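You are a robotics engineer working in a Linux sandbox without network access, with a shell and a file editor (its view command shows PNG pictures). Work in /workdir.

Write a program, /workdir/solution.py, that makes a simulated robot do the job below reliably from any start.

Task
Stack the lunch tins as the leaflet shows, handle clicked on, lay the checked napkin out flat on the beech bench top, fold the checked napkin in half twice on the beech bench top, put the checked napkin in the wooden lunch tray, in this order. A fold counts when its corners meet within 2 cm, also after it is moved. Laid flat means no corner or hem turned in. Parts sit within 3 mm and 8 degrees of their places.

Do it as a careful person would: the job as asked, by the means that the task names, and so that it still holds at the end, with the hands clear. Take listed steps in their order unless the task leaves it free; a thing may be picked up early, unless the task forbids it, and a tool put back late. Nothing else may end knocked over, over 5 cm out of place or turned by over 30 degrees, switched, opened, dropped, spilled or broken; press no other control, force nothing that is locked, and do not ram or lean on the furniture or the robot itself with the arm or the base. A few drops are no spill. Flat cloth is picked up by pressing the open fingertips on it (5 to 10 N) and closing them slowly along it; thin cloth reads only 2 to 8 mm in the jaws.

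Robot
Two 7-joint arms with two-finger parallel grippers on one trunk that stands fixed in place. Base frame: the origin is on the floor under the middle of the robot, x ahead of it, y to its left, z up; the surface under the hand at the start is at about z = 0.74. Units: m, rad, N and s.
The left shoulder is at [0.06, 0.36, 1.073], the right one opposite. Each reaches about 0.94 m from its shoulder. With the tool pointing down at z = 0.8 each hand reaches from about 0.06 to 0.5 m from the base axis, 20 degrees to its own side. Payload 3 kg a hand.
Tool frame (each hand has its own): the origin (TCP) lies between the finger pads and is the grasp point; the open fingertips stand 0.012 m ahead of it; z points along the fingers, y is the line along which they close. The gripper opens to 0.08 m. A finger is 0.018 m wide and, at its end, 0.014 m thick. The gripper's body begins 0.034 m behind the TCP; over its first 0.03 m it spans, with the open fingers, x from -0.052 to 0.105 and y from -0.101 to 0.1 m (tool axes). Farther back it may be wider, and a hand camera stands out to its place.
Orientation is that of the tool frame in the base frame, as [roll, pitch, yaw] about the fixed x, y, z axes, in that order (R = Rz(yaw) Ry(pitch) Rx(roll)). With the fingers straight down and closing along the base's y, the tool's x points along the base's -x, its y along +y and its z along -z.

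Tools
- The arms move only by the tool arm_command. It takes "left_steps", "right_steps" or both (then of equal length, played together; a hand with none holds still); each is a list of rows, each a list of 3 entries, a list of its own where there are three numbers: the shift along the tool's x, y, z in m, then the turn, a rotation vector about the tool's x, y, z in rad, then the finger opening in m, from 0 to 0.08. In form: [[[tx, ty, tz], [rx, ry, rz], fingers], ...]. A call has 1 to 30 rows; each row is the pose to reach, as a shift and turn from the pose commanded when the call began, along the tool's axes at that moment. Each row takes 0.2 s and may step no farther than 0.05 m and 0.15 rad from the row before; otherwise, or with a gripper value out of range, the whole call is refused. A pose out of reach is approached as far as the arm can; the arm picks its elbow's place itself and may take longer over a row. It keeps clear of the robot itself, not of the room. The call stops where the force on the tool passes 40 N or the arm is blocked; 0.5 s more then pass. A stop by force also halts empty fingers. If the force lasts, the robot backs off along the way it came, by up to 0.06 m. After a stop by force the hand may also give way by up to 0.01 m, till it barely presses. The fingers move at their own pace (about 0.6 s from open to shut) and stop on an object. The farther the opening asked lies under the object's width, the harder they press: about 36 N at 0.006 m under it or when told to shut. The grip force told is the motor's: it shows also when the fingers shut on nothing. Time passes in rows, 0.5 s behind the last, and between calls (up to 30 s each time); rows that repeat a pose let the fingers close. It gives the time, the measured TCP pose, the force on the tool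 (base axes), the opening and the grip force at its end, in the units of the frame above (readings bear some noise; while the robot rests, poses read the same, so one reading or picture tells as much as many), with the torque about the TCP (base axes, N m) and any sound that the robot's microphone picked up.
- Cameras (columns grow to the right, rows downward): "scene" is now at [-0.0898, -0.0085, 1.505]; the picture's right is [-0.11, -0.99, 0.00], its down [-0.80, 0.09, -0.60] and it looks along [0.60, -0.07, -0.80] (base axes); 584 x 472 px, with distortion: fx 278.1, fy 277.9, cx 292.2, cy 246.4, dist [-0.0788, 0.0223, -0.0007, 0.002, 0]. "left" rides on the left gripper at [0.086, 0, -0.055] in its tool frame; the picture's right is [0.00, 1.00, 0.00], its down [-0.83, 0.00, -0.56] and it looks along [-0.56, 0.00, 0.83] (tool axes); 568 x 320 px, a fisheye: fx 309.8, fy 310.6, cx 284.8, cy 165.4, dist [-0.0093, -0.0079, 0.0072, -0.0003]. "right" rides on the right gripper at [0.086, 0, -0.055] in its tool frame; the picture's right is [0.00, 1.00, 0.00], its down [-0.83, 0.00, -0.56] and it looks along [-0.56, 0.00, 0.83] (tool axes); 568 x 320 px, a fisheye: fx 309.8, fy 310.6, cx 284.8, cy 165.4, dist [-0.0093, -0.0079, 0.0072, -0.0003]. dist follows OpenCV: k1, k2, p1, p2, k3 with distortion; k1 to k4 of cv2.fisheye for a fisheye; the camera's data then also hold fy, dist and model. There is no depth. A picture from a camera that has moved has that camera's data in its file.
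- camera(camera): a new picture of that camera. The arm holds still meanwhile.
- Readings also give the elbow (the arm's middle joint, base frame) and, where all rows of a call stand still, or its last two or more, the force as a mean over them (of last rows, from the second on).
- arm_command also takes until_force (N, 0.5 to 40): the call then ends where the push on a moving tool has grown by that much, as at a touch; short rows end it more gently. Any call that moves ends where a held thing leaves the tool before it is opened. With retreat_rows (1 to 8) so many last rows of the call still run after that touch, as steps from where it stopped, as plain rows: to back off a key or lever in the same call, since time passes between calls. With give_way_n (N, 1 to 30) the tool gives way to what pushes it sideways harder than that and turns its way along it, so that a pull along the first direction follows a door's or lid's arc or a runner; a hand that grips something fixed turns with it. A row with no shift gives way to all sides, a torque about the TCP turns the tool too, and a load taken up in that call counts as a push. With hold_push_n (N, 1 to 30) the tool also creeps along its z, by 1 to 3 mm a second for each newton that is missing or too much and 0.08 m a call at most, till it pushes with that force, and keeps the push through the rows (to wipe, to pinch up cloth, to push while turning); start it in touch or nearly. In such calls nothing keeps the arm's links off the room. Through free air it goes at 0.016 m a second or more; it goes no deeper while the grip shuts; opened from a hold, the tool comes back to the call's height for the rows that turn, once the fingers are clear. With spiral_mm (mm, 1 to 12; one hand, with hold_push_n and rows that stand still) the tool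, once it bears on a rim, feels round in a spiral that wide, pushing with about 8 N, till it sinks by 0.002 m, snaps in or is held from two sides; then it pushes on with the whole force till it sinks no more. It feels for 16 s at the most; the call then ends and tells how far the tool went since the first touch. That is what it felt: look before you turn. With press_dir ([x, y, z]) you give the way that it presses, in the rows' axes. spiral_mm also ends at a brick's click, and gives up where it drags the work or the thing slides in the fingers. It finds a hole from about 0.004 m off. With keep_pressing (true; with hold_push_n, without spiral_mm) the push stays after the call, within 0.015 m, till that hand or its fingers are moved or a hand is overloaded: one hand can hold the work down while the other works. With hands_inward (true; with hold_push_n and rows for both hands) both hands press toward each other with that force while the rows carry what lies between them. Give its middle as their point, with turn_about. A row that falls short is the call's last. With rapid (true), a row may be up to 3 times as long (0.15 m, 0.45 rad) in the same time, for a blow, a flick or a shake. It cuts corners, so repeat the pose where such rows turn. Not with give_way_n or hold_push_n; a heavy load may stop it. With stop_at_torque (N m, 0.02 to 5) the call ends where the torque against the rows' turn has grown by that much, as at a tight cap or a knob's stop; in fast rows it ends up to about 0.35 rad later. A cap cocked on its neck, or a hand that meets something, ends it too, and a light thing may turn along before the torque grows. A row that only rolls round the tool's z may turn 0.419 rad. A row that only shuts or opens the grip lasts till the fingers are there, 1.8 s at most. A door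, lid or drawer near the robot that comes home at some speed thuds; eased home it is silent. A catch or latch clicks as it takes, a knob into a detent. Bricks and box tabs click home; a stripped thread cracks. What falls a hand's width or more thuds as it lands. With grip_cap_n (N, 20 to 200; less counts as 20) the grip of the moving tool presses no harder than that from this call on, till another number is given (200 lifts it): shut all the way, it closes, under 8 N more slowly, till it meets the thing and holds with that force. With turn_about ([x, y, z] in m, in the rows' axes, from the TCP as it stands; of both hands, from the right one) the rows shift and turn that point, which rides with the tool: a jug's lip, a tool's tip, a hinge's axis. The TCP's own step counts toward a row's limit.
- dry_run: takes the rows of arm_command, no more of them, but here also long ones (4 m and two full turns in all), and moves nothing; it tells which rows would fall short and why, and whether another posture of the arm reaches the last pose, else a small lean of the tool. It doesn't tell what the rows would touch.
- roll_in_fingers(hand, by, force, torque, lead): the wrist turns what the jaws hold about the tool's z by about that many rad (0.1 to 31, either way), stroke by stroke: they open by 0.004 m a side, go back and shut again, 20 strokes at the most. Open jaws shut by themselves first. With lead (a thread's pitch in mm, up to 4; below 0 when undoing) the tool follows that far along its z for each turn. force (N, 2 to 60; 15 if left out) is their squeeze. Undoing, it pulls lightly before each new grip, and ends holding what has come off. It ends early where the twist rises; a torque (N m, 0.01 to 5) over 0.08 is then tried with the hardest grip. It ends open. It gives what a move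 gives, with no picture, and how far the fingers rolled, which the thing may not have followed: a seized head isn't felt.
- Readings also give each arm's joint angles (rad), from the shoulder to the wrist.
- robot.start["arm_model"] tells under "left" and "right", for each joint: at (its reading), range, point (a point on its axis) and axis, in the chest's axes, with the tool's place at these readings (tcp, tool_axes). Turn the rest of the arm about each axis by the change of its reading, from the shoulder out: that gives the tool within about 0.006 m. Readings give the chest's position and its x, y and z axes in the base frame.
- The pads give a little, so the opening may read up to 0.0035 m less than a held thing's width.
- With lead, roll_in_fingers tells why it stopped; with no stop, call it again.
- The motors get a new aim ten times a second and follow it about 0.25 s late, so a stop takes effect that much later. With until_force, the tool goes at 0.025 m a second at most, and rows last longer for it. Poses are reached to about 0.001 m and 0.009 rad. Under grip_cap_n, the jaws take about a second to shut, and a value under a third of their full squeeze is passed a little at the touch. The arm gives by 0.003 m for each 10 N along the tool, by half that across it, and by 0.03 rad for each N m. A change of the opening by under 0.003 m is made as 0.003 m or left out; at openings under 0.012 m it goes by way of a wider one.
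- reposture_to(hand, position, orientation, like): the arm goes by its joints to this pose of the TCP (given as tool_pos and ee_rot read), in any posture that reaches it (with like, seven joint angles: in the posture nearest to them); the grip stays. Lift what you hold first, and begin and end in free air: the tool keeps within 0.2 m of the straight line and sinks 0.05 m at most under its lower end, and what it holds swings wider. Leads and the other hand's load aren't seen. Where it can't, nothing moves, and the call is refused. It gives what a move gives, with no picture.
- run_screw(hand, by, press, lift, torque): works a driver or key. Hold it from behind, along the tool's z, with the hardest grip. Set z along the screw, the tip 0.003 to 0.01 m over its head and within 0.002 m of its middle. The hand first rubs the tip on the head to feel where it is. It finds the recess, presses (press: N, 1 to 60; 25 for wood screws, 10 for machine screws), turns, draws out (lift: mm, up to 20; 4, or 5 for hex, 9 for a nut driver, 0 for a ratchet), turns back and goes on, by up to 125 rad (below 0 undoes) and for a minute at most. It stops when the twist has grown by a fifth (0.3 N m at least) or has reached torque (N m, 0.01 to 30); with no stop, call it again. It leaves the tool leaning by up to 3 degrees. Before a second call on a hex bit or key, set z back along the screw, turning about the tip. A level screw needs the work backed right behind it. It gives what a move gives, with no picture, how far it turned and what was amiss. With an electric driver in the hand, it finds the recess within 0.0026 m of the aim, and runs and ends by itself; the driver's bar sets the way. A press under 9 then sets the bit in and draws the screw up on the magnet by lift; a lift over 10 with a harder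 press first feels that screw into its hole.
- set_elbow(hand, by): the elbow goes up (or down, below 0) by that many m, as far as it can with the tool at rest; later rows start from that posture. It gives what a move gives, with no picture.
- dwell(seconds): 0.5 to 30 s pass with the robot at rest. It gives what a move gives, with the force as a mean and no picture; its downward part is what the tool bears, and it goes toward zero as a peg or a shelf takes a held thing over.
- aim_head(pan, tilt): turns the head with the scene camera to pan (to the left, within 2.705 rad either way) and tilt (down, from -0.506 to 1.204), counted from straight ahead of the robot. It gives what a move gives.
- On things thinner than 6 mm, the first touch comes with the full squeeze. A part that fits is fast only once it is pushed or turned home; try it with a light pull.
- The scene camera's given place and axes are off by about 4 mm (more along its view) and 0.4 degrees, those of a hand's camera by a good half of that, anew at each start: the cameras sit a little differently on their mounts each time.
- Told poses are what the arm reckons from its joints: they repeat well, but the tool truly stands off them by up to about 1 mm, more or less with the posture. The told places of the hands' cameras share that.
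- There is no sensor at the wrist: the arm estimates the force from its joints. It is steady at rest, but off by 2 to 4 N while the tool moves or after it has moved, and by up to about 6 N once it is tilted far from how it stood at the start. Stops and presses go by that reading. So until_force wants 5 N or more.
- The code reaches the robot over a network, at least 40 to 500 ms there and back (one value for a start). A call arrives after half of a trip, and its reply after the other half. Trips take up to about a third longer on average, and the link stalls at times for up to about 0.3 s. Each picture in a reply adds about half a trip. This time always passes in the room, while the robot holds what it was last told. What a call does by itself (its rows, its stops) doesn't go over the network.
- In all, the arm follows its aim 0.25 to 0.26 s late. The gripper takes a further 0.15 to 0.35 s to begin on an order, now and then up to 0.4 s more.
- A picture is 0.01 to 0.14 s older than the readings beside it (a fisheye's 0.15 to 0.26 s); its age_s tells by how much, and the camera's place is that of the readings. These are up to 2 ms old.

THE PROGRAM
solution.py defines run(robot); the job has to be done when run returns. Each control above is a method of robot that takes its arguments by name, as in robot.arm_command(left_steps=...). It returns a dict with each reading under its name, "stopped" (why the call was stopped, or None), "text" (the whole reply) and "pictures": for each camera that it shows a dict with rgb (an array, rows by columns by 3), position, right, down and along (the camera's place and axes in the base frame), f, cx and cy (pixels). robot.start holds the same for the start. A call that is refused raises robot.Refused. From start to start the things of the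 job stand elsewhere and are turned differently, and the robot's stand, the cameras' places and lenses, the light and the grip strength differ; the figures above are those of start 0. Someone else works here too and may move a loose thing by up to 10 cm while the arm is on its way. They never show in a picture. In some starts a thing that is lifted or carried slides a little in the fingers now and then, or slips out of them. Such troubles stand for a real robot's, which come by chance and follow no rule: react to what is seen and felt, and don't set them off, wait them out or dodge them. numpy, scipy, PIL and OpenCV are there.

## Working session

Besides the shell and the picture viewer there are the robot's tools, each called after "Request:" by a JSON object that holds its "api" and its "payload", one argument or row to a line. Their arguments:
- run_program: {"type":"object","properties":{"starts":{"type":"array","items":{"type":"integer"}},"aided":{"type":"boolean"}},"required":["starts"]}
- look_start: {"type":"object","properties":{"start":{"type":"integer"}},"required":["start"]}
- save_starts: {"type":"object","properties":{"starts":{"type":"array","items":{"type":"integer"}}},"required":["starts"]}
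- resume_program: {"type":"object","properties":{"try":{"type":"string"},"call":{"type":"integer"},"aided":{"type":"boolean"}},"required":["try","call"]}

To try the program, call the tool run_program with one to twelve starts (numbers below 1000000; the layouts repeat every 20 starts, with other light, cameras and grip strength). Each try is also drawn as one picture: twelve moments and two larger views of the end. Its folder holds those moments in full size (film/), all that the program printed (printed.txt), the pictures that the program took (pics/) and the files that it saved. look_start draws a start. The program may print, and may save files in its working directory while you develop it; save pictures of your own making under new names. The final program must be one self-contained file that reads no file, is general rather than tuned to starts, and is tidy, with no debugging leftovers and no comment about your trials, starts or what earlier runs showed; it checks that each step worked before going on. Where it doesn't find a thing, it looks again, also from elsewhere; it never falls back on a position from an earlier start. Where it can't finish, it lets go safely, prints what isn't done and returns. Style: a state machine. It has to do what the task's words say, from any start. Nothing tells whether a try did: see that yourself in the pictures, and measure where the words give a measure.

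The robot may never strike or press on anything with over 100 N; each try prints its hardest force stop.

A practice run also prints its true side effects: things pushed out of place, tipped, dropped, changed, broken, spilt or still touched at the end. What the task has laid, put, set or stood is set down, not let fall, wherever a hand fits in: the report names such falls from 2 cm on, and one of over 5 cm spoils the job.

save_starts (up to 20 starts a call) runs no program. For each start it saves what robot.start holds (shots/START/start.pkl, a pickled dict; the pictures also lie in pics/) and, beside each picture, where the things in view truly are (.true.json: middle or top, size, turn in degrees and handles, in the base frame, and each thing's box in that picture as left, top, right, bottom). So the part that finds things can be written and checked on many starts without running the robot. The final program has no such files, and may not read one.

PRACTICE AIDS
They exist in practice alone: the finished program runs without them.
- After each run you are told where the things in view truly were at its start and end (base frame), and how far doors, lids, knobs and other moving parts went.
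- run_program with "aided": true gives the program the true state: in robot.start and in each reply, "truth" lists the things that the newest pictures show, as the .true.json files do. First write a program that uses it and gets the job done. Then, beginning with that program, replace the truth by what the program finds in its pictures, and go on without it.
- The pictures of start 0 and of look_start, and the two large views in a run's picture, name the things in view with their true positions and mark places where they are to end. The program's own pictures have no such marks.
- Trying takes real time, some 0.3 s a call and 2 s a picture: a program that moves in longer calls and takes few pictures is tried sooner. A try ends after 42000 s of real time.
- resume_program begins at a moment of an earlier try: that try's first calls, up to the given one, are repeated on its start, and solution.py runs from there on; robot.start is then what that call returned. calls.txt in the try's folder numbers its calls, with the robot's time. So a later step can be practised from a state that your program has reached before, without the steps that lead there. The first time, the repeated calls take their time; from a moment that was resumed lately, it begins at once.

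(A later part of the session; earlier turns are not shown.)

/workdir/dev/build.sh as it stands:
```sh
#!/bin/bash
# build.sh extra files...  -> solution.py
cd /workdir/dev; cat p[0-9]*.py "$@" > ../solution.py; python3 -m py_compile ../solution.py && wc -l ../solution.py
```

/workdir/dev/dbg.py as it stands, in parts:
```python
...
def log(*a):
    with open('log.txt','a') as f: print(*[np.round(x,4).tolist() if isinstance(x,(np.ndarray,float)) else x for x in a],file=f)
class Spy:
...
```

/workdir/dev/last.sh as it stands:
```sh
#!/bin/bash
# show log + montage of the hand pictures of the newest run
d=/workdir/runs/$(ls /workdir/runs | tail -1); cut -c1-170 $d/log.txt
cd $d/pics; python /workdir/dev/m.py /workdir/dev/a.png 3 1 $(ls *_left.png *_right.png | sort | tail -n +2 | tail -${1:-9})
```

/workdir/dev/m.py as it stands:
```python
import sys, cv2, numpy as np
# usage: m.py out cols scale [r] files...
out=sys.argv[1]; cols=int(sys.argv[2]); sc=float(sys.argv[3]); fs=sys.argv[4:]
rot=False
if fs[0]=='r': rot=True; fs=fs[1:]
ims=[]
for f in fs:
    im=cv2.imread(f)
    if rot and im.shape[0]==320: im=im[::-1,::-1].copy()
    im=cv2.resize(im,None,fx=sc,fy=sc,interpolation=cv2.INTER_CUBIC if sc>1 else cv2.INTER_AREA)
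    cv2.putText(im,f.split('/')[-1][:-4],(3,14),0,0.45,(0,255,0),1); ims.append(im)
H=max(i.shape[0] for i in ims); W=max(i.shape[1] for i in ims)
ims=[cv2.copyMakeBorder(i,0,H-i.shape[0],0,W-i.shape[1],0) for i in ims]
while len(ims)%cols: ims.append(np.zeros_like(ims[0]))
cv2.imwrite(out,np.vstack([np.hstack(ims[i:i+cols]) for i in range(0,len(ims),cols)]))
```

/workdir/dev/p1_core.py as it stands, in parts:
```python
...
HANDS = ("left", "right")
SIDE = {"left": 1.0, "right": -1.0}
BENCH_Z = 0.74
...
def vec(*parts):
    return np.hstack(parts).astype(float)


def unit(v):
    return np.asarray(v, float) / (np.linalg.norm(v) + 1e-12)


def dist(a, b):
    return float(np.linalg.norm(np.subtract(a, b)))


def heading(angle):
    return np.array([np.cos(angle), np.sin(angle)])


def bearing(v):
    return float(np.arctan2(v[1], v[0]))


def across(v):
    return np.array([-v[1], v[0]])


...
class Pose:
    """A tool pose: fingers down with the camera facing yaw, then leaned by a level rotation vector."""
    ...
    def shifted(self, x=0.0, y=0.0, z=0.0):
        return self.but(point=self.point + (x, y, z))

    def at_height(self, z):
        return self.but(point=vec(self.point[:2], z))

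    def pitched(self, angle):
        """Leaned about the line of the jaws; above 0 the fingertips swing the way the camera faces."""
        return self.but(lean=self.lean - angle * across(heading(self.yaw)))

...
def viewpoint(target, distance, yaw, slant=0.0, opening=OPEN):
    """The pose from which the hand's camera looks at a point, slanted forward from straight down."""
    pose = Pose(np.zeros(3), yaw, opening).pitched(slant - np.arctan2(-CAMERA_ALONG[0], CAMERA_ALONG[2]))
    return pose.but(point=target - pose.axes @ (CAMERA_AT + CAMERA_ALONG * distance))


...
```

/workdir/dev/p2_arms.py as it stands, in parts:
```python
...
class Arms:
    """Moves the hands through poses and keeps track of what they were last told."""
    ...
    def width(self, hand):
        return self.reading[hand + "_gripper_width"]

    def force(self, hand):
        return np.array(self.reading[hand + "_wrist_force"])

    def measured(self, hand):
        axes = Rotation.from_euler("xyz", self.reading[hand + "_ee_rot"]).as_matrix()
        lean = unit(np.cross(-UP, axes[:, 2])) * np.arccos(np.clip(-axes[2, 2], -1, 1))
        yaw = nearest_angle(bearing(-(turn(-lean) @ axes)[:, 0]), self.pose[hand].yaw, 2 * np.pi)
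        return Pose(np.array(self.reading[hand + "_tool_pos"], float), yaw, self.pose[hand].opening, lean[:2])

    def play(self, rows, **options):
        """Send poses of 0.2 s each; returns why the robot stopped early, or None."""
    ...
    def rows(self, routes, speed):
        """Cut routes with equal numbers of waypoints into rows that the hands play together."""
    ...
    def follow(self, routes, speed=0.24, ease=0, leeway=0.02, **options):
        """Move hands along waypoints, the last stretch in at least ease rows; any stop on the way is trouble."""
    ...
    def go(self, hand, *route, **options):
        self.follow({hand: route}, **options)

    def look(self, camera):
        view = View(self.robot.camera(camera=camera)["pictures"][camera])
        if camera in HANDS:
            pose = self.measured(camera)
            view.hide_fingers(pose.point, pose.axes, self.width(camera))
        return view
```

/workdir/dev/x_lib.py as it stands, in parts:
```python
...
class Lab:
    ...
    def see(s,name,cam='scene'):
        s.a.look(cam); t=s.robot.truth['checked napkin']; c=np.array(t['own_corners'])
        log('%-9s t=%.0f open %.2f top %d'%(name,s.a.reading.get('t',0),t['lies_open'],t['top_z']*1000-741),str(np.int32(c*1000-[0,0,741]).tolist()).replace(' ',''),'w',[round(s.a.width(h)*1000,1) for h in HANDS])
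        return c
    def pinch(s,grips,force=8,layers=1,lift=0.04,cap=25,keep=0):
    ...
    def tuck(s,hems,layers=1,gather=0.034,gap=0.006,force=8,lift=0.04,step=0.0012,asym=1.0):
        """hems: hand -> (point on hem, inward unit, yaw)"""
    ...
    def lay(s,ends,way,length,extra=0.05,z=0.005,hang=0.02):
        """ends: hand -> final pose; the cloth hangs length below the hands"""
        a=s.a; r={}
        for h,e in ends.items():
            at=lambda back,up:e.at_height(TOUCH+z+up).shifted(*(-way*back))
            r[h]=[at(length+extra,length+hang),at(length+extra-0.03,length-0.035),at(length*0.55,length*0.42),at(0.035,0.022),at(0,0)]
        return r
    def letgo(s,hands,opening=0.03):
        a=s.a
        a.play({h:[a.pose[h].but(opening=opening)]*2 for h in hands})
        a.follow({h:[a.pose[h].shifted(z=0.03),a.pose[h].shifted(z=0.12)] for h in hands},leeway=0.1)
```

Request:
{"api": "resume_program", "payload": {
  "try": "010_start3",
  "call": 43,
  "aided": true
}}

```text
start 3: the program ran to its end; ended at 147 s after 15 calls; force stops 0; side effects: none; picture: runs/015_start3/film.png
truly, at the start (base frame, m): green lunch carrier middle [0.406, 0.277, 0.831], turned -100.0 degrees; yellow enamel tin middle [0.41, 0.442, 0.774], turned -100.0 degrees; red enamel tin middle [0.538, 0.42, 0.774], turned -100.0 degrees; white enamel lid middle [0.534, 0.254, 0.767], turned -100.0 degrees; wooden carrier handle middle [0.632, 0.397, 0.76], turned -100.0 degrees; checked napkin middle [0.54, -0.031, 0.77], its own corners [[0.574, -0.049, 0.741], [0.527, -0.156, 0.741], [0.601, -0.035, 0.786], [0.466, 0.106, 0.768]], 20% lying open; beech bench top top [0.68, -0.03, 0.74], turned -90.0 degrees; lunch tray top [0.459,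 -0.394, 0.745], turned -98.0 degrees; brown prep board middle [0.489, 0.345, 0.746], turned -100.0 degrees; wooden lunch tray middle [0.459, -0.394, 0.755], turned -98.0 degrees; oblong dish middle [0.71, -0.46, 0.75], turned -90.0 degrees; olive soap middle [0.79, -0.46, 0.754], turned -90.0 degrees; lunch tins leaflet middle [0.916, 0.236, 0.873], turned -101.0 degrees
truly, at the end (base frame, m): green lunch carrier middle [0.406, 0.277, 0.831], turned -100.0 degrees; yellow enamel tin middle [0.41, 0.442, 0.774], turned -100.0 degrees; red enamel tin middle [0.538, 0.42, 0.774], turned -100.0 degrees; white enamel lid middle [0.534, 0.254, 0.767], turned -100.0 degrees; wooden carrier handle middle [0.632, 0.397, 0.76], turned -100.0 degrees; checked napkin middle [0.566, -0.133, 0.742], its own corners [[0.641, 0.041, 0.742], [0.658, -0.305, 0.743], [0.654, -0.308, 0.741], [0.641, 0.044, 0.741]], 51% lying open; beech bench top top [0.68, -0.03, 0.74], turned -90.0 degrees; lunch tray top [0.471, -0.499, 0.745], turned -90.0 degrees; brown prep board middle [0.489, 0.345, 0.746], turned -100.0 degrees; oblong dish middle [0.71, -0.46, 0.75], turned -90.0 degrees; olive soap middle [0.79, -0.46, 0.754], turned -90.0 degrees
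```

```bash
cd /workdir; dev/last.sh; tail -3 runs/015_start3/calls.txt
```

```text
flat      t=115 open 0.98 top 9 [[736,50,0],[766,-296,0],[411,-315,4],[398,35,7]] w [79.9, 79.9]
  pinch dt 4.3 [('left', 0.002, 0.7537, 8.2), ('right', 0.002, 0.7535, 7.0)]
lifted    t=130 open 0.83 top 55 [[707,49,0],[738,-297,0],[439,-316,0],[425,36,7]] w [2.0, 2.0]
hang      t=133 open 0.07 top 203 [[701,50,32],[712,-299,26],[696,-301,27],[681,51,29]] w [2.0, 2.0]
held      t=137 open 0.49 top 20 [[635,45,0],[658,-305,2],[654,-308,0],[634,48,0]] w [2.0, 2.0]
fold1     t=141 open 0.51 top 15 [[641,41,1],[658,-305,2],[654,-308,0],[641,44,0]] w [29.9, 30.3]
miss 0.0032 0.0054
over      t=146 open 0.51 top 15 [[641,41,1],[658,-305,2],[654,-308,0],[641,44,0]] w [79.9, 79.6]
56 141.5 s camera
57 146.0 s arm_command
58 146.4 s camera
```

View /workdir/dev/a.png

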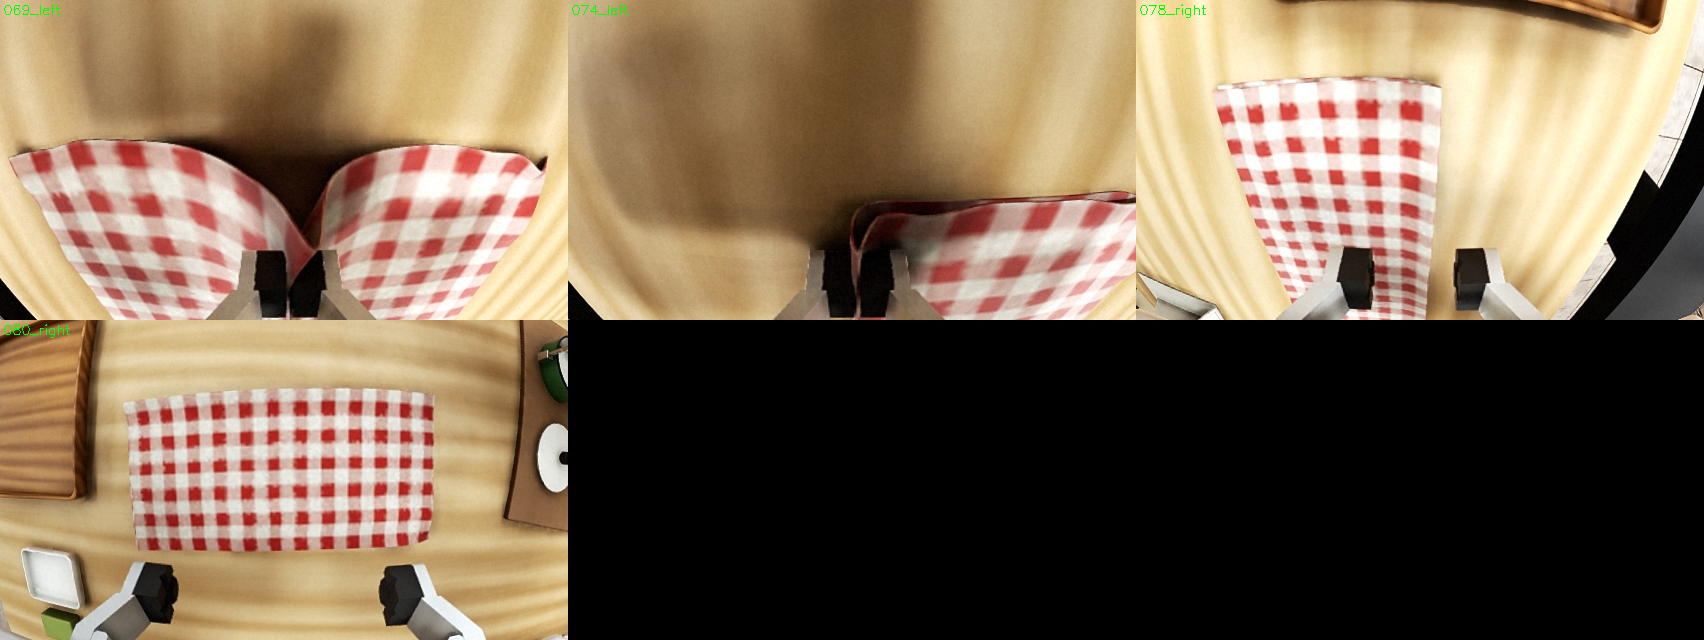

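```bash
cd /workdir/dev; cat > x_f3.py <<'E'

def spread(c): return round(max(dist(p[:2],q[:2]) for p in c for q in c)*1000)
def run(robot):
    L=Lab(robot); a=L.a; c=L.see('half','right'); xy=lambda v:np.array(v[:2])
    l=xy(c[0]+c[3])/2; r=xy(c[1]+c[2])/2; v=unit(l-r); n=across(v)*np.sign(-across(v)[0]); G=0.06
    g=Pose(vec((l+r)/2+n*0.07,0),bearing(-n),G)
    a.go('right',g.at_height(0.86))
    ok=L.pinch({'right':g},layers=2); c=L.see('lifted','right')
    if not ok: return
    way=-v
    ends={'right':a.pose['right'].shifted(*way*0.09)}
    r=L.lay(ends,way,0.165)
    a.go('right',a.pose['right'].shifted(z=0.08),r['right'][0]); c=L.see('hang'); L.see('hang','right')
    a.go('right',*r['right'][1:],ease=3); c=L.see('held','right')
    L.letgo(['right']); c=L.see('fold2','right')
    log('spread',spread(c))
    mid=xy(a.pose['right'].point)
    a.go('right',viewpoint(vec(mid-way*0.09,BENCH_Z),0.25,0,0.1),leeway=0.1); c=L.see('over','right')
E
./build.sh dbg.py x_lib.py x_f3.py
```

```text
465 ../solution.py
```

Request:
{"api": "resume_program", "payload": {
  "try": "015_start3",
  "call": 58,
  "aided": true
}}

```text
start 3: the program ran to its end; ended at 171 s after 16 calls; force stops 0; side effects: none; picture: runs/016_start3/film.png
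truly, at the start (base frame, m): green lunch carrier middle [0.406, 0.277, 0.831], turned -100.0 degrees; yellow enamel tin middle [0.41, 0.442, 0.774], turned -100.0 degrees; red enamel tin middle [0.538, 0.42, 0.774], turned -100.0 degrees; white enamel lid middle [0.534, 0.254, 0.767], turned -100.0 degrees; wooden carrier handle middle [0.632, 0.397, 0.76], turned -100.0 degrees; checked napkin middle [0.54, -0.031, 0.77], its own corners [[0.574, -0.049, 0.741], [0.527, -0.156, 0.741], [0.601, -0.035, 0.786], [0.466, 0.106, 0.768]], 20% lying open; beech bench top top [0.68, -0.03, 0.74], turned -90.0 degrees; lunch tray top [0.459, -0.394, 0.745], turned -98.0 degrees; brown prep board middle [0.489, 0.345, 0.746], turned -100.0 degrees; wooden lunch tray middle [0.459, -0.394, 0.755], turned -98.0 degrees; oblong dish middle [0.71, -0.46, 0.75], turned -90.0 degrees; olive soap middle [0.79, -0.46, 0.754], turned -90.0 degrees; lunch tins leaflet middle [0.916, 0.236, 0.873], turned -101.0 degrees
truly, at the end (base frame, m): green lunch carrier middle [0.406, 0.277, 0.831], turned -100.0 degrees; yellow enamel tin middle [0.41, 0.442, 0.774], turned -100.0 degrees; red enamel tin middle [0.538, 0.42, 0.774], turned -100.0 degrees; white enamel lid middle [0.534, 0.254, 0.767], turned -100.0 degrees; wooden carrier handle middle [0.632, 0.397, 0.76], turned -100.0 degrees; checked napkin middle [0.558, -0.149, 0.75], its own corners [[0.633, -0.061, 0.741], [0.584, -0.065, 0.744], [0.615, -0.079, 0.754], [0.602, -0.075, 0.741]], 25% lying open; beech bench top top [0.68, -0.03, 0.74], turned -90.0 degrees; lunch tray top [0.471, -0.499, 0.745], turned -90.0 degrees; brown prep board middle [0.489, 0.345, 0.746], turned -100.0 degrees; oblong dish middle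 [0.71, -0.46, 0.75], turned -90.0 degrees; olive soap middle [0.79, -0.46, 0.754], turned -90.0 degrees; wooden lunch tray middle [0.471, -0.499, 0.755], turned -90.0 degrees
```

```bash
cd /workdir; dev/last.sh
```

```text
half      t=146 open 0.51 top 15 [[641,41,1],[658,-305,2],[654,-308,0],[641,44,0]] w [79.9, 79.6]
  pinch dt 4.6 [('right', 0.002, 0.7537, 5.9)]
lifted    t=157 open 0.41 top 74 [[629,16,1],[645,-268,1],[638,-287,0],[629,21,0]] w [79.9, 2.4]
hang      t=160 open 0.08 top 219 [[614,-3,23],[586,-46,27],[599,-42,13],[590,-17,9]] w [79.9, 2.4]
hang      t=160 open 0.08 top 219 [[614,-7,23],[587,-48,27],[599,-45,13],[590,-21,9]] w [79.9, 2.4]
held      t=164 open 0.24 top 39 [[643,-75,0],[589,-74,4],[620,-91,12],[603,-83,0]] w [79.9, 2.4]
fold2     t=168 open 0.25 top 25 [[633,-61,0],[584,-65,3],[615,-79,13],[602,-75,0]] w [79.9, 30.3]
spread 49
over      t=170 open 0.25 top 25 [[633,-61,0],[584,-65,3],[615,-79,13],[602,-75,0]] w [79.9, 79.6]
ls: cannot access '*_left.png': No such file or directory
```

View /workdir/dev/a.png

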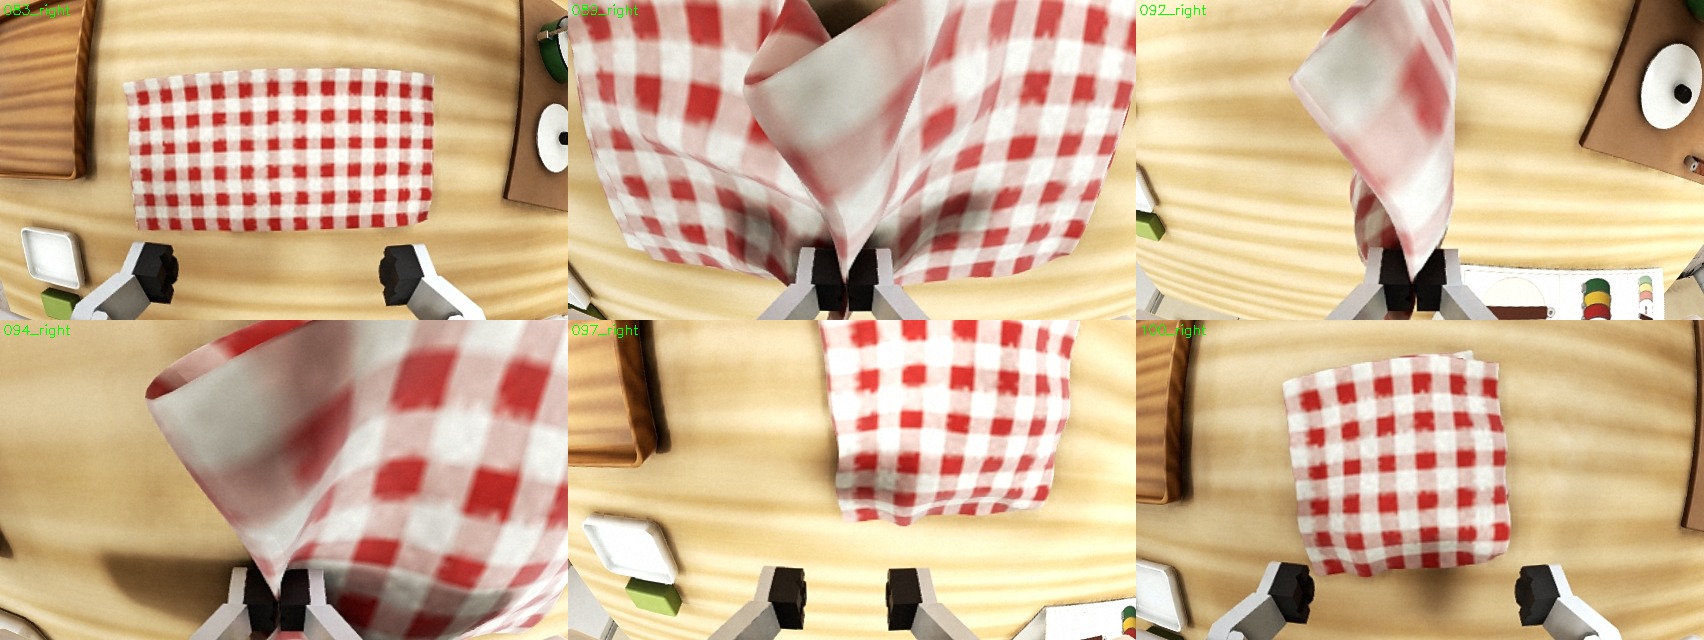

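```bash
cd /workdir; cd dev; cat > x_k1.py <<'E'

def run(robot):
    R=Spy(robot); a=Arms(R); D=np.radians
    cfgs=[(90,-90,90,0,0),(90,-90,90,.3,.3),(90,-90,90,.5,.5),(90,-90,90,.62,.62),(55,55,55,0,0),(55,55,55,-.2,.3),(55,55,55,-.2,.5),(80,80,-100,0,0),(80,80,-100,-.2,-.2)]
    for mid in (np.array([0.52,-0.08]),):
      for phi,yl,yr,pl,pr in cfgs:
        v=heading(D(phi)); yaw={'left':D(yl),'right':D(yr)}; pit={'left':pl,'right':pr}
        P=lambda h,s,z=0.84:Pose(vec(mid+SIDE[h]*v*s/2,z),yaw[h],0.05).pitched(pit[h])
        try:
            a.follow({h:[a.pose[h].shifted(y=SIDE[h]*0.1).at_height(0.98),P(h,0.4,0.98)] for h in HANDS},leeway=0.2)
            a.follow({h:[P(h,0.26)] for h in HANDS},leeway=0.2)
            st=a.play(a.rows({h:[P(h,0.08)] for h in HANDS},0.05))
            m={h:a.measured(h) for h in HANDS}
            log((phi,yl,yr,pl,pr),'sep %.3f'%dist(m['left'].point,m['right'].point),[round(np.degrees(m[h].yaw)) for h in HANDS],[np.round(a.force(h)).tolist() for h in HANDS],[np.round(a.reading[h+'_joint angles'],2).tolist() for h in HANDS])
            a.look('scene')
            a.pose=m
            a.follow({h:[P(h,0.26)] for h in HANDS},leeway=0.2)
        except Trouble as e: log('trouble',e)
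E
./build.sh dbg.py x_k1.py
```

```text
413 ../solution.py
```

Request:
{"api": "run_program", "payload": {
  "starts": [3],
  "aided": true
}}

```text
start 3: the program ran to its end; ended at 92 s after 45 calls; force stops 2, the hardest at 60 N; side effects: none; picture: runs/017_start3/film.png
truly, at the start (base frame, m): green lunch carrier middle [0.406, 0.277, 0.831], turned -100.0 degrees; yellow enamel tin middle [0.41, 0.442, 0.774], turned -100.0 degrees; red enamel tin middle [0.538, 0.42, 0.774], turned -100.0 degrees; white enamel lid middle [0.534, 0.254, 0.767], turned -100.0 degrees; wooden carrier handle middle [0.632, 0.397, 0.76], turned -100.0 degrees; checked napkin middle [0.54, -0.031, 0.77], its own corners [[0.574, -0.049, 0.741], [0.527, -0.156, 0.741], [0.601, -0.035, 0.786], [0.466, 0.106, 0.768]], 20% lying open; beech bench top top [0.68, -0.03, 0.74], turned -90.0 degrees; lunch tray top [0.459, -0.394, 0.745], turned -98.0 degrees; brown prep board middle [0.489, 0.345, 0.746], turned -100.0 degrees; wooden lunch tray middle [0.459, -0.394, 0.755], turned -98.0 degrees; oblong dish middle [0.71, -0.46, 0.75], turned -90.0 degrees; olive soap middle [0.79, -0.46, 0.754], turned -90.0 degrees; lunch tins leaflet middle [0.916, 0.236, 0.873], turned -101.0 degrees
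truly, at the end (base frame, m): green lunch carrier middle [0.406, 0.277, 0.831], turned -100.0 degrees; yellow enamel tin middle [0.41, 0.442, 0.774], turned -100.0 degrees; red enamel tin middle [0.538, 0.42, 0.774], turned -100.0 degrees; white enamel lid middle [0.534, 0.254, 0.767], turned -100.0 degrees; wooden carrier handle middle [0.632, 0.397, 0.76], turned -100.0 degrees; checked napkin middle [0.54, -0.031, 0.77], its own corners [[0.574, -0.049, 0.741], [0.527, -0.156, 0.741], [0.601, -0.035, 0.786], [0.466, 0.106, 0.768]], 20% lying open; beech bench top top [0.68, -0.03, 0.74], turned -90.0 degrees; lunch tray top [0.459, -0.394, 0.745], turned -98.0 degrees; wooden lunch tray middle [0.459, -0.394, 0.755], turned -98.0 degrees; brown prep board middle [0.489, 0.345, 0.746], turned -100.0 degrees; oblong dish middle [0.71, -0.46, 0.75], turned -90.0 degrees; olive soap middle [0.79, -0.46, 0.754], turned -90.0 degrees; lunch tins leaflet middle [0.916, 0.236, 0.873], turned -101.0 degrees
```

```bash
cd /workdir; d=runs/$(ls runs | tail -1); cat $d/log.txt; python dev/m.py dev/a.png 3 1 $(ls $d/pics/*scene.png | tail -9)
```

```text
   [3 t=8.9] stopped in row 9 (left hand): the arm was blocked (arm near the other arm); the commanded 
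(90, -90, 90, 0, 0) sep 0.114 [-90, 90] [[0.0, -2.0, 1.0], [2.0, 1.0, -0.0]] [[0.1, 0.6, 0.61, 2.01, -0.52, 0.69, -0.53], [0.29, 0.31, 0.15, 2.36, -0.1, 0.48, -1.04]]
(90, -90, 90, 0.3, 0.3) sep 0.080 [-90, 90] [[2.0, 2.0, 3.0], [2.0, -0.0, 3.0]] [[0.17, 0.55, 0.51, 2.13, -0.04, 0.35, -0.95], [0.3, 0.31, 0.17, 2.38, 0.62, 0.38, -1.68]]
(90, -90, 90, 0.5, 0.5) sep 0.081 [-90, 90] [[-1.0, 2.0, 1.0], [2.0, -1.0, 1.0]] [[0.08, 0.57, 0.62, 2.18, 0.45, 0.22, -1.42], [0.3, 0.32, 0.14, 2.36, 1.04, 0.47, -2.08]]
(90, -90, 90, 0.62, 0.62) sep 0.080 [-90, 90] [[-1.0, 3.0, 1.0], [3.0, -3.0, 2.0]] [[-0.02, 0.62, 0.73, 2.17, 0.73, 0.18, -1.73], [0.26, 0.33, 0.14, 2.35, 1.23, 0.56, -2.28]]
   [23 t=47.3] stopped in row 9 (right hand): the force on the tool passed its limit at 60 N (the reading
(55, 55, 55, 0, 0) sep 0.153 [56, 55] [[0.0, -3.0, 2.0], [1.0, -1.0, 0.0]] [[0.25, 0.61, 0.4, 1.9, -0.27, 0.69, 1.76], [-0.01, 0.26, 0.44, 2.52, -0.21, 0.34, -0.35]]
   [28 t=56.7] stopped in row 9 (right hand): the force on the tool passed its limit at 43 N (the reading
(55, 55, 55, -0.2, 0.3) sep 0.113 [56, 54] [[1.0, 0.0, 0.0], [3.0, -2.0, 2.0]] [[-0.06, 0.74, 0.72, 1.9, -0.33, 0.68, 1.75], [0.31, 0.26, 0.27, 2.53, 0.79, 0.06, -1.17]]
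(55, 55, 55, -0.2, 0.5) sep 0.103 [56, 55] [[14.0, 20.0, 2.0], [-13.0, -23.0, -0.0]] [[-0.22, 0.87, 0.92, 1.87, -0.64, 0.78, 1.96], [0.5, 0.28, 0.11, 2.4, 1.83, 0.15, -2.16]]
(80, 80, -100, 0, 0) sep 0.225 [80, -100] [[0.0, 0.0, 2.0], [1.0, -2.0, 0.0]] [[0.57, 0.44, 0.04, 2.13, -0.1, 0.58, 2.08], [-2.31, -0.26, 2.71, 2.46, 0.2, 0.48, 1.98]]
   [43 t=89.5] stopped in row 7 (left hand): the arm was blocked (hand on the other arm); the commanded p
(80, 80, -100, -0.2, -0.2) sep 0.175 [80, -101] [[2.0, 2.0, 2.0], [1.0, 0.0, 2.0]] [[0.12, 0.52, 0.48, 2.13, 0.04, 0.44, 1.9], [-2.01, -0.33, 2.46, 2.44, 1.02, 0.49, 1.33]]
```

View /workdir/dev/a.png

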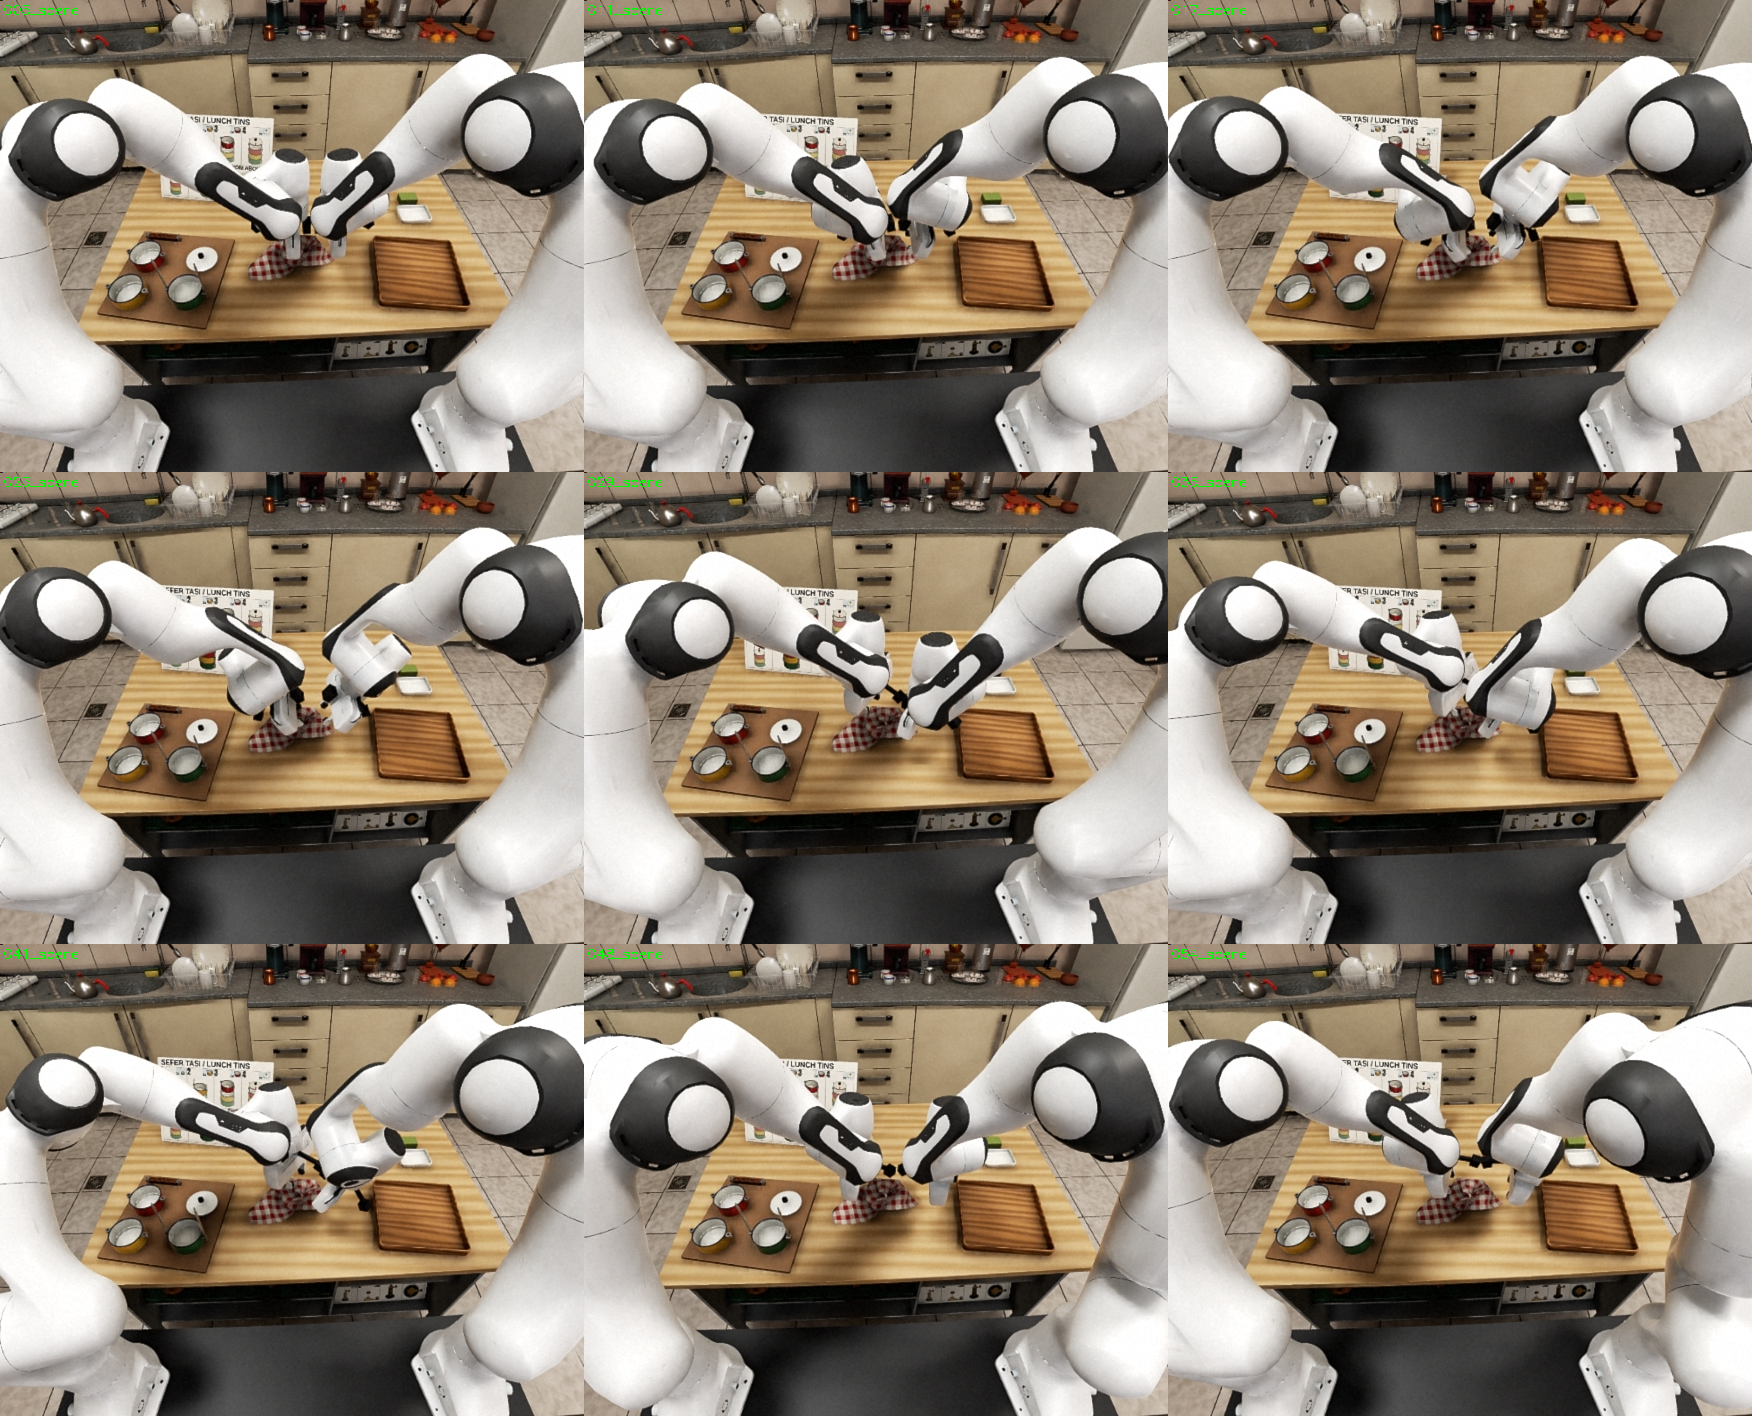

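```bash
cd /workdir; cd dev; cat >> x_lib.py <<'E'
    def ridge(s,mid,phi,sep,G,pitch,z=0.0):
        return {h:Pose(vec(mid+SIDE[h]*heading(phi)*sep/2,z),phi-np.pi*(h=='left'),G).pitched(pitch) for h in HANDS}
    def fold(s,mid,phi,sep,G,pitch,layers,mid2,phi2,way,name):
        a=s.a; grips=s.ridge(mid,phi,sep,G,pitch)
        a.follow({h:[grips[h].at_height(0.88).shifted(*SIDE[h]*heading(phi)*0.03)] for h in HANDS})
        ok=s.pinch(grips,layers=layers); c=s.see('lifted','left')
        if not ok: return None
        r=s.lay(s.ridge(mid2,phi2,sep,0,pitch),way,0.165)
        a.follow({h:[a.pose[h].at_height(0.935)] for h in HANDS})
        m0=mid; m1=(r['left'][0].point+r['right'][0].point)[:2]/2
        a.follow({h:[s.ridge(m0+(m1-m0)*k/6,phi+(phi2-phi)*k/6,sep,0,pitch,r[h][0].point[2])[h] for k in range(1,7)] for h in HANDS}); c=s.see('hang')
        a.follow({h:r[h][1:] for h in HANDS},ease=3); c=s.see('held','left')
        s.letgo(HANDS); return s.see(name,'right')
def spread(c): return round(max(dist(p[:2],q[:2]) for p in c for q in c)*1000)
xy=lambda v:np.array(v[:2])
E
cat > x_f4.py <<'E'

def run(robot):
    L=Lab(robot); a=L.a; c=L.see('flat'); D=np.radians
    l=xy(c[0]+c[3])/2; r=xy(c[1]+c[2])/2
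    phi2=D(25); way=-across(heading(phi2)); spine=np.array([0.52,-0.12])+way*0.08
    c=L.fold((l+r)/2,bearing(l-r),dist(l,r)-0.05,0.045,0,1,spine,phi2,way,'fold1')
    if c is None: return
    log('miss',dist(c[0],c[3]),dist(c[1],c[2]))
    l=xy(c[0]+c[3])/2; r=xy(c[1]+c[2])/2; n=across(unit(l-r)); n*=np.sign(n[1])
    a.follow({h:[L.ridge((l+r)/2,D(100),0.4,0.06,0.1,0.95)[h]] for h in HANDS}); L.see('between','right')
    phi2=D(115); way=across(heading(phi2)); spine=np.array([0.52,-0.12])+way*0.08
    c=L.fold((l+r)/2-n*0.083,bearing(n),0.125,0.06,0.2,2,spine,phi2,way,'fold2')
    if c is None: return
    log('spread',spread(c))
    a.follow({'left':[a.pose['left'].shifted(y=0.1,z=0.12),Pose(vec(0.47,0.33,1.08),-0.5)],'right':[a.pose['right'].shifted(z=0.05),viewpoint(vec(spine-way*0.09,BENCH_Z),0.25,0.4,0.1)]},leeway=0.1); c=L.see('over','right')
E
./build.sh dbg.py x_lib.py x_f4.py
```

```text
477 ../solution.py
```

Request:
{"api": "resume_program", "payload": {
  "try": "010_start3",
  "call": 43,
  "aided": true
}}

```text
start 3: the program ran to its end; ended at 178 s after 31 calls; force stops 0; side effects: none; picture: runs/018_start3/film.png
truly, at the start (base frame, m): green lunch carrier middle [0.406, 0.277, 0.831], turned -100.0 degrees; yellow enamel tin middle [0.41, 0.442, 0.774], turned -100.0 degrees; red enamel tin middle [0.538, 0.42, 0.774], turned -100.0 degrees; white enamel lid middle [0.534, 0.254, 0.767], turned -100.0 degrees; wooden carrier handle middle [0.632, 0.397, 0.76], turned -100.0 degrees; checked napkin middle [0.54, -0.031, 0.77], its own corners [[0.574, -0.049, 0.741], [0.527, -0.156, 0.741], [0.601, -0.035, 0.786], [0.466, 0.106, 0.768]], 20% lying open; beech bench top top [0.68, -0.03, 0.74], turned -90.0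 degrees; lunch tray top [0.459, -0.394, 0.745], turned -98.0 degrees; brown prep board middle [0.489, 0.345, 0.746], turned -100.0 degrees; wooden lunch tray middle [0.459, -0.394, 0.755], turned -98.0 degrees; oblong dish middle [0.71, -0.46, 0.75], turned -90.0 degrees; olive soap middle [0.79, -0.46, 0.754], turned -90.0 degrees; lunch tins leaflet middle [0.916, 0.236, 0.873], turned -101.0 degrees
truly, at the end (base frame, m): green lunch carrier middle [0.406, 0.277, 0.831], turned -100.0 degrees; yellow enamel tin middle [0.41, 0.442, 0.774], turned -100.0 degrees; red enamel tin middle [0.538, 0.42, 0.774], turned -100.0 degrees; white enamel lid middle [0.534, 0.254, 0.767], turned -100.0 degrees; wooden carrier handle middle [0.632, 0.397, 0.76], turned -100.0 degrees; checked napkin middle [0.516, -0.122, 0.743], its own corners [[0.56, -0.015, 0.741], [0.557, -0.011, 0.741], [0.549, -0.009, 0.741], [0.559, -0.011, 0.747]], 26% lying open; beech bench top top [0.68, -0.03, 0.74], turned -90.0 degrees; lunch tray top [0.471, -0.499, 0.745], turned -90.0 degrees; brown prep board middle [0.489, 0.345, 0.746], turned -100.0 degrees; oblong dish middle [0.71, -0.46, 0.75], turned -90.0 degrees; wooden lunch tray middle [0.471, -0.499, 0.755], turned -90.0 degrees
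```

```bash
cd /workdir; dev/last.sh
```

```text
flat      t=115 open 0.98 top 9 [[736,50,0],[766,-296,0],[411,-315,4],[398,35,7]] w [79.9, 79.9]
  pinch dt 4.3 [('left', 0.002, 0.7538, 7.9), ('right', 0.002, 0.7534, 7.1)]
lifted    t=130 open 0.83 top 55 [[706,49,0],[737,-297,0],[439,-317,0],[425,35,7]] w [2.0, 2.0]
hang      t=136 open 0.09 top 205 [[622,67,34],[302,-73,28],[295,-60,28],[617,85,30]] w [2.0, 2.0]
held      t=139 open 0.49 top 20 [[647,20,0],[325,-124,0],[323,-121,3],[647,23,9]] w [2.0, 2.0]
fold1     t=143 open 0.52 top 9 [[638,25,0],[325,-124,0],[323,-122,3],[637,29,9]] w [29.9, 29.9]
miss 0.0099 0.0041
between   t=147 open 0.52 top 9 [[638,25,0],[325,-124,0],[323,-122,3],[637,29,9]] w [59.8, 59.8]
  pinch dt 4.8 [('left', 0.0037, 0.7558, 9.2), ('right', 0.0031, 0.7555, 6.8)]
lifted    t=158 open 0.43 top 58 [[613,11,0],[348,-113,0],[347,-110,3],[613,14,9]] w [3.7, 3.1]
hang      t=162 open 0.06 top 203 [[620,10,23],[606,10,22],[596,9,25],[638,19,28]] w [3.7, 3.1]
held      t=167 open 0.25 top 20 [[560,-15,0],[557,-12,0],[549,-9,0],[558,-11,6]] w [4.1, 3.7]
fold2     t=172 open 0.26 top 16 [[560,-15,0],[557,-11,0],[549,-9,0],[559,-11,6]] w [29.9, 29.6]
spread 13
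over      t=178 open 0.26 top 16 [[560,-15,0],[557,-11,0],[549,-9,0],[559,-11,6]] w [79.9, 79.9]
```

View /workdir/dev/a.png

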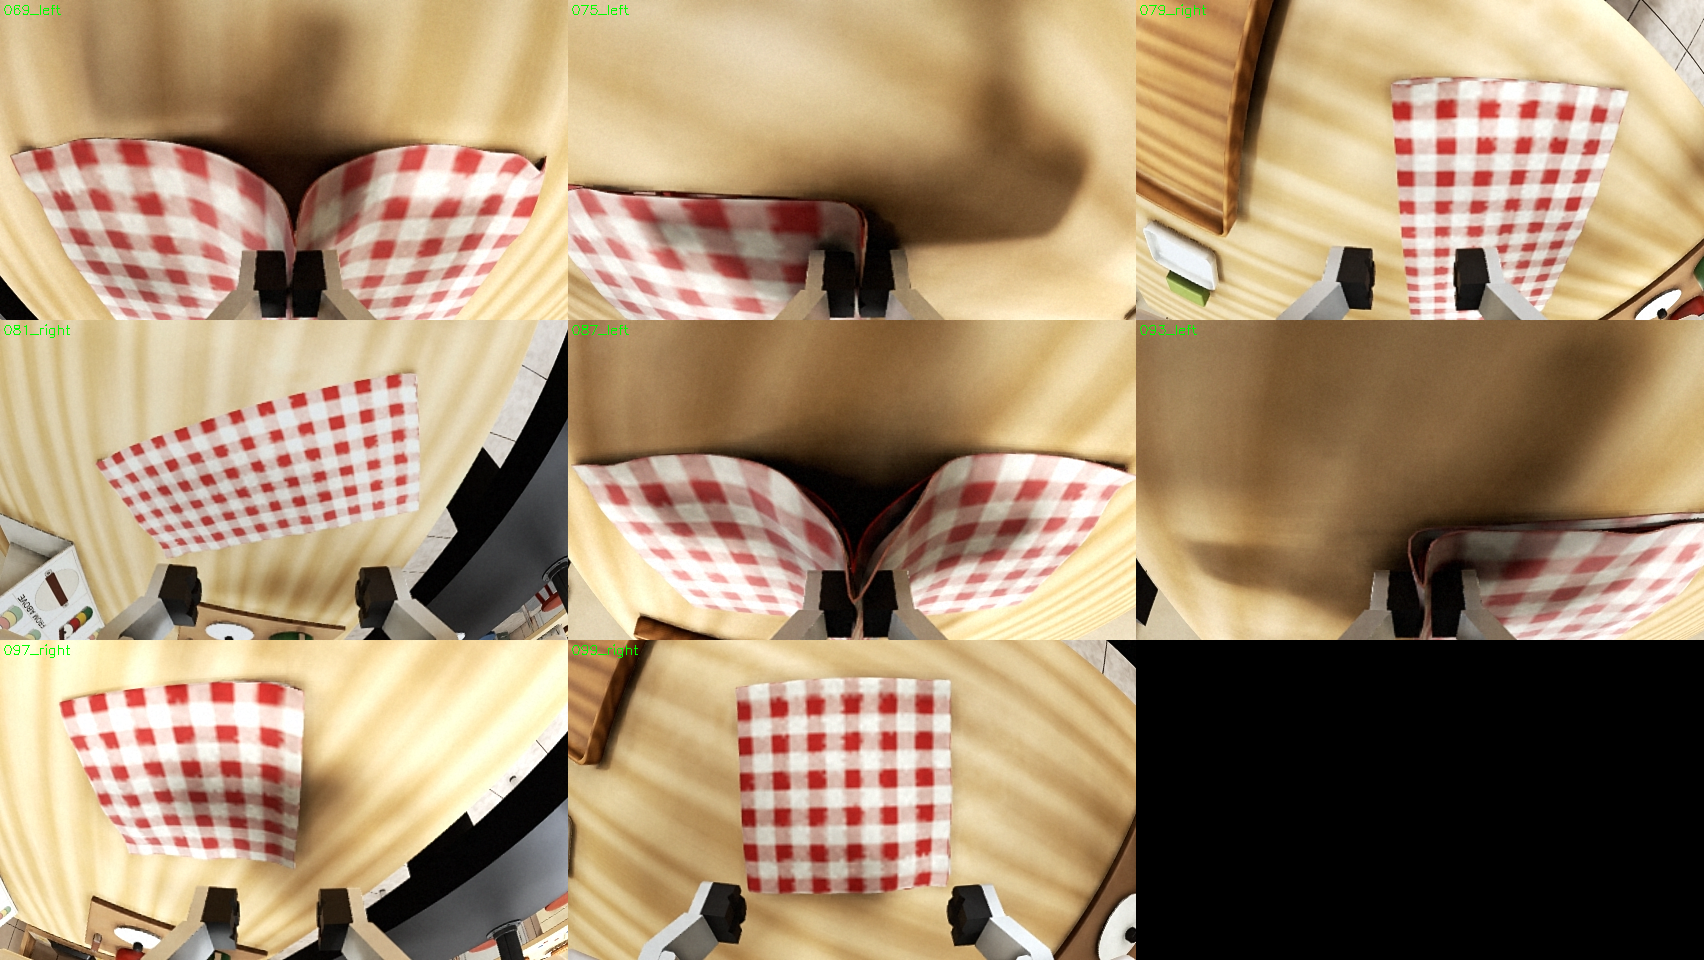

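```bash
cd /workdir; tail -1 runs/018_start3/calls.txt; cd dev; cat > x_f5.py <<'E'

def run(robot):
    L=Lab(robot); a=L.a; c=L.see('packet','right'); D=np.radians
    phi=D(115); v=heading(phi); way=across(v); spine=np.array([0.52,-0.12])+way*0.08
    corner=xy(c.mean(0)); spine=spine+v*((corner-spine)@v-0.075)
    spine=spine+way*((corner-spine)@way+0.168); log(spine)
    a.go('right',Pose(vec(spine,0.88),phi,0.05))
    ok=L.tuck({'right':(spine,-way,phi)},layers=3,gather=0.04,gap=0.008,asym=0.0); c=L.see('lifted','right')
    if a.width('right')<0.0012: return
    t=np.array([0.471,-0.499]); w=np.array([-1.0,0])
    r=L.lay({'right':Pose(vec(t+w*0.075,0),D(90),0)},w,0.155,extra=0.015,z=0.014)
    a.go('right',a.pose['right'].at_height(0.96)); L.see('up','right'); L.see('up')
    a.go('right',r['right'][0].at_height(0.96)); c=L.see('hang')
    a.go('right',*r['right'],ease=3); c=L.see('held','right')
    L.letgo(['right']); c=L.see('laid','right'); log('spread',spread(c))
    a.go('right',viewpoint(vec(t,BENCH_Z),0.28,0,0.1),leeway=0.1); c=L.see('over','right')
E
./build.sh dbg.py x_lib.py x_f5.py
```

```text
74 178.1 s camera
478 ../solution.py
```

Request:
{"api": "resume_program", "payload": {
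  "try": "018_start3",
  "call": 74,
  "aided": true
}}

```text
start 3: the program ran to its end; ended at 212 s after 18 calls; force stops 0; side effects: none; picture: runs/019_start3/film.png
truly, at the start (base frame, m): green lunch carrier middle [0.406, 0.277, 0.831], turned -100.0 degrees; yellow enamel tin middle [0.41, 0.442, 0.774], turned -100.0 degrees; red enamel tin middle [0.538, 0.42, 0.774], turned -100.0 degrees; white enamel lid middle [0.534, 0.254, 0.767], turned -100.0 degrees; wooden carrier handle middle [0.632, 0.397, 0.76], turned -100.0 degrees; checked napkin middle [0.54, -0.031, 0.77], its own corners [[0.574, -0.049, 0.741], [0.527, -0.156, 0.741], [0.601, -0.035, 0.786], [0.466, 0.106, 0.768]], 20% lying open; beech bench top top [0.68, -0.03, 0.74], turned -90.0 degrees; lunch tray top [0.459, -0.394, 0.745], turned -98.0 degrees; brown prep board middle [0.489, 0.345, 0.746], turned -100.0 degrees; wooden lunch tray middle [0.459, -0.394, 0.755], turned -98.0 degrees; oblong dish middle [0.71, -0.46, 0.75], turned -90.0 degrees; olive soap middle [0.79, -0.46, 0.754], turned -90.0 degrees; lunch tins leaflet middle [0.916, 0.236, 0.873], turned -101.0 degrees
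truly, at the end (base frame, m): green lunch carrier middle [0.406, 0.277, 0.831], turned -100.0 degrees; yellow enamel tin middle [0.41, 0.442, 0.774], turned -100.0 degrees; red enamel tin middle [0.538, 0.42, 0.774], turned -100.0 degrees; white enamel lid middle [0.534, 0.254, 0.767], turned -100.0 degrees; wooden carrier handle middle [0.632, 0.397, 0.76], turned -100.0 degrees; checked napkin middle [0.459, -0.503, 0.754], its own corners [[0.548, -0.428, 0.746], [0.531, -0.449, 0.746], [0.503, -0.421, 0.746], [0.547, -0.437, 0.761]], 23% lying open; beech bench top top [0.68, -0.03, 0.74], turned -90.0 degrees; lunch tray top [0.471, -0.499, 0.745], turned -90.0 degrees; wooden lunch tray middle [0.471, -0.499, 0.755], turned -90.0 degrees; oblong dish middle [0.71, -0.46, 0.75], turned -90.0 degrees; brown prep board middle [0.489, 0.345, 0.746], turned -100.0 degrees; olive soap middle [0.79, -0.46, 0.754], turned -90.0 degrees
```

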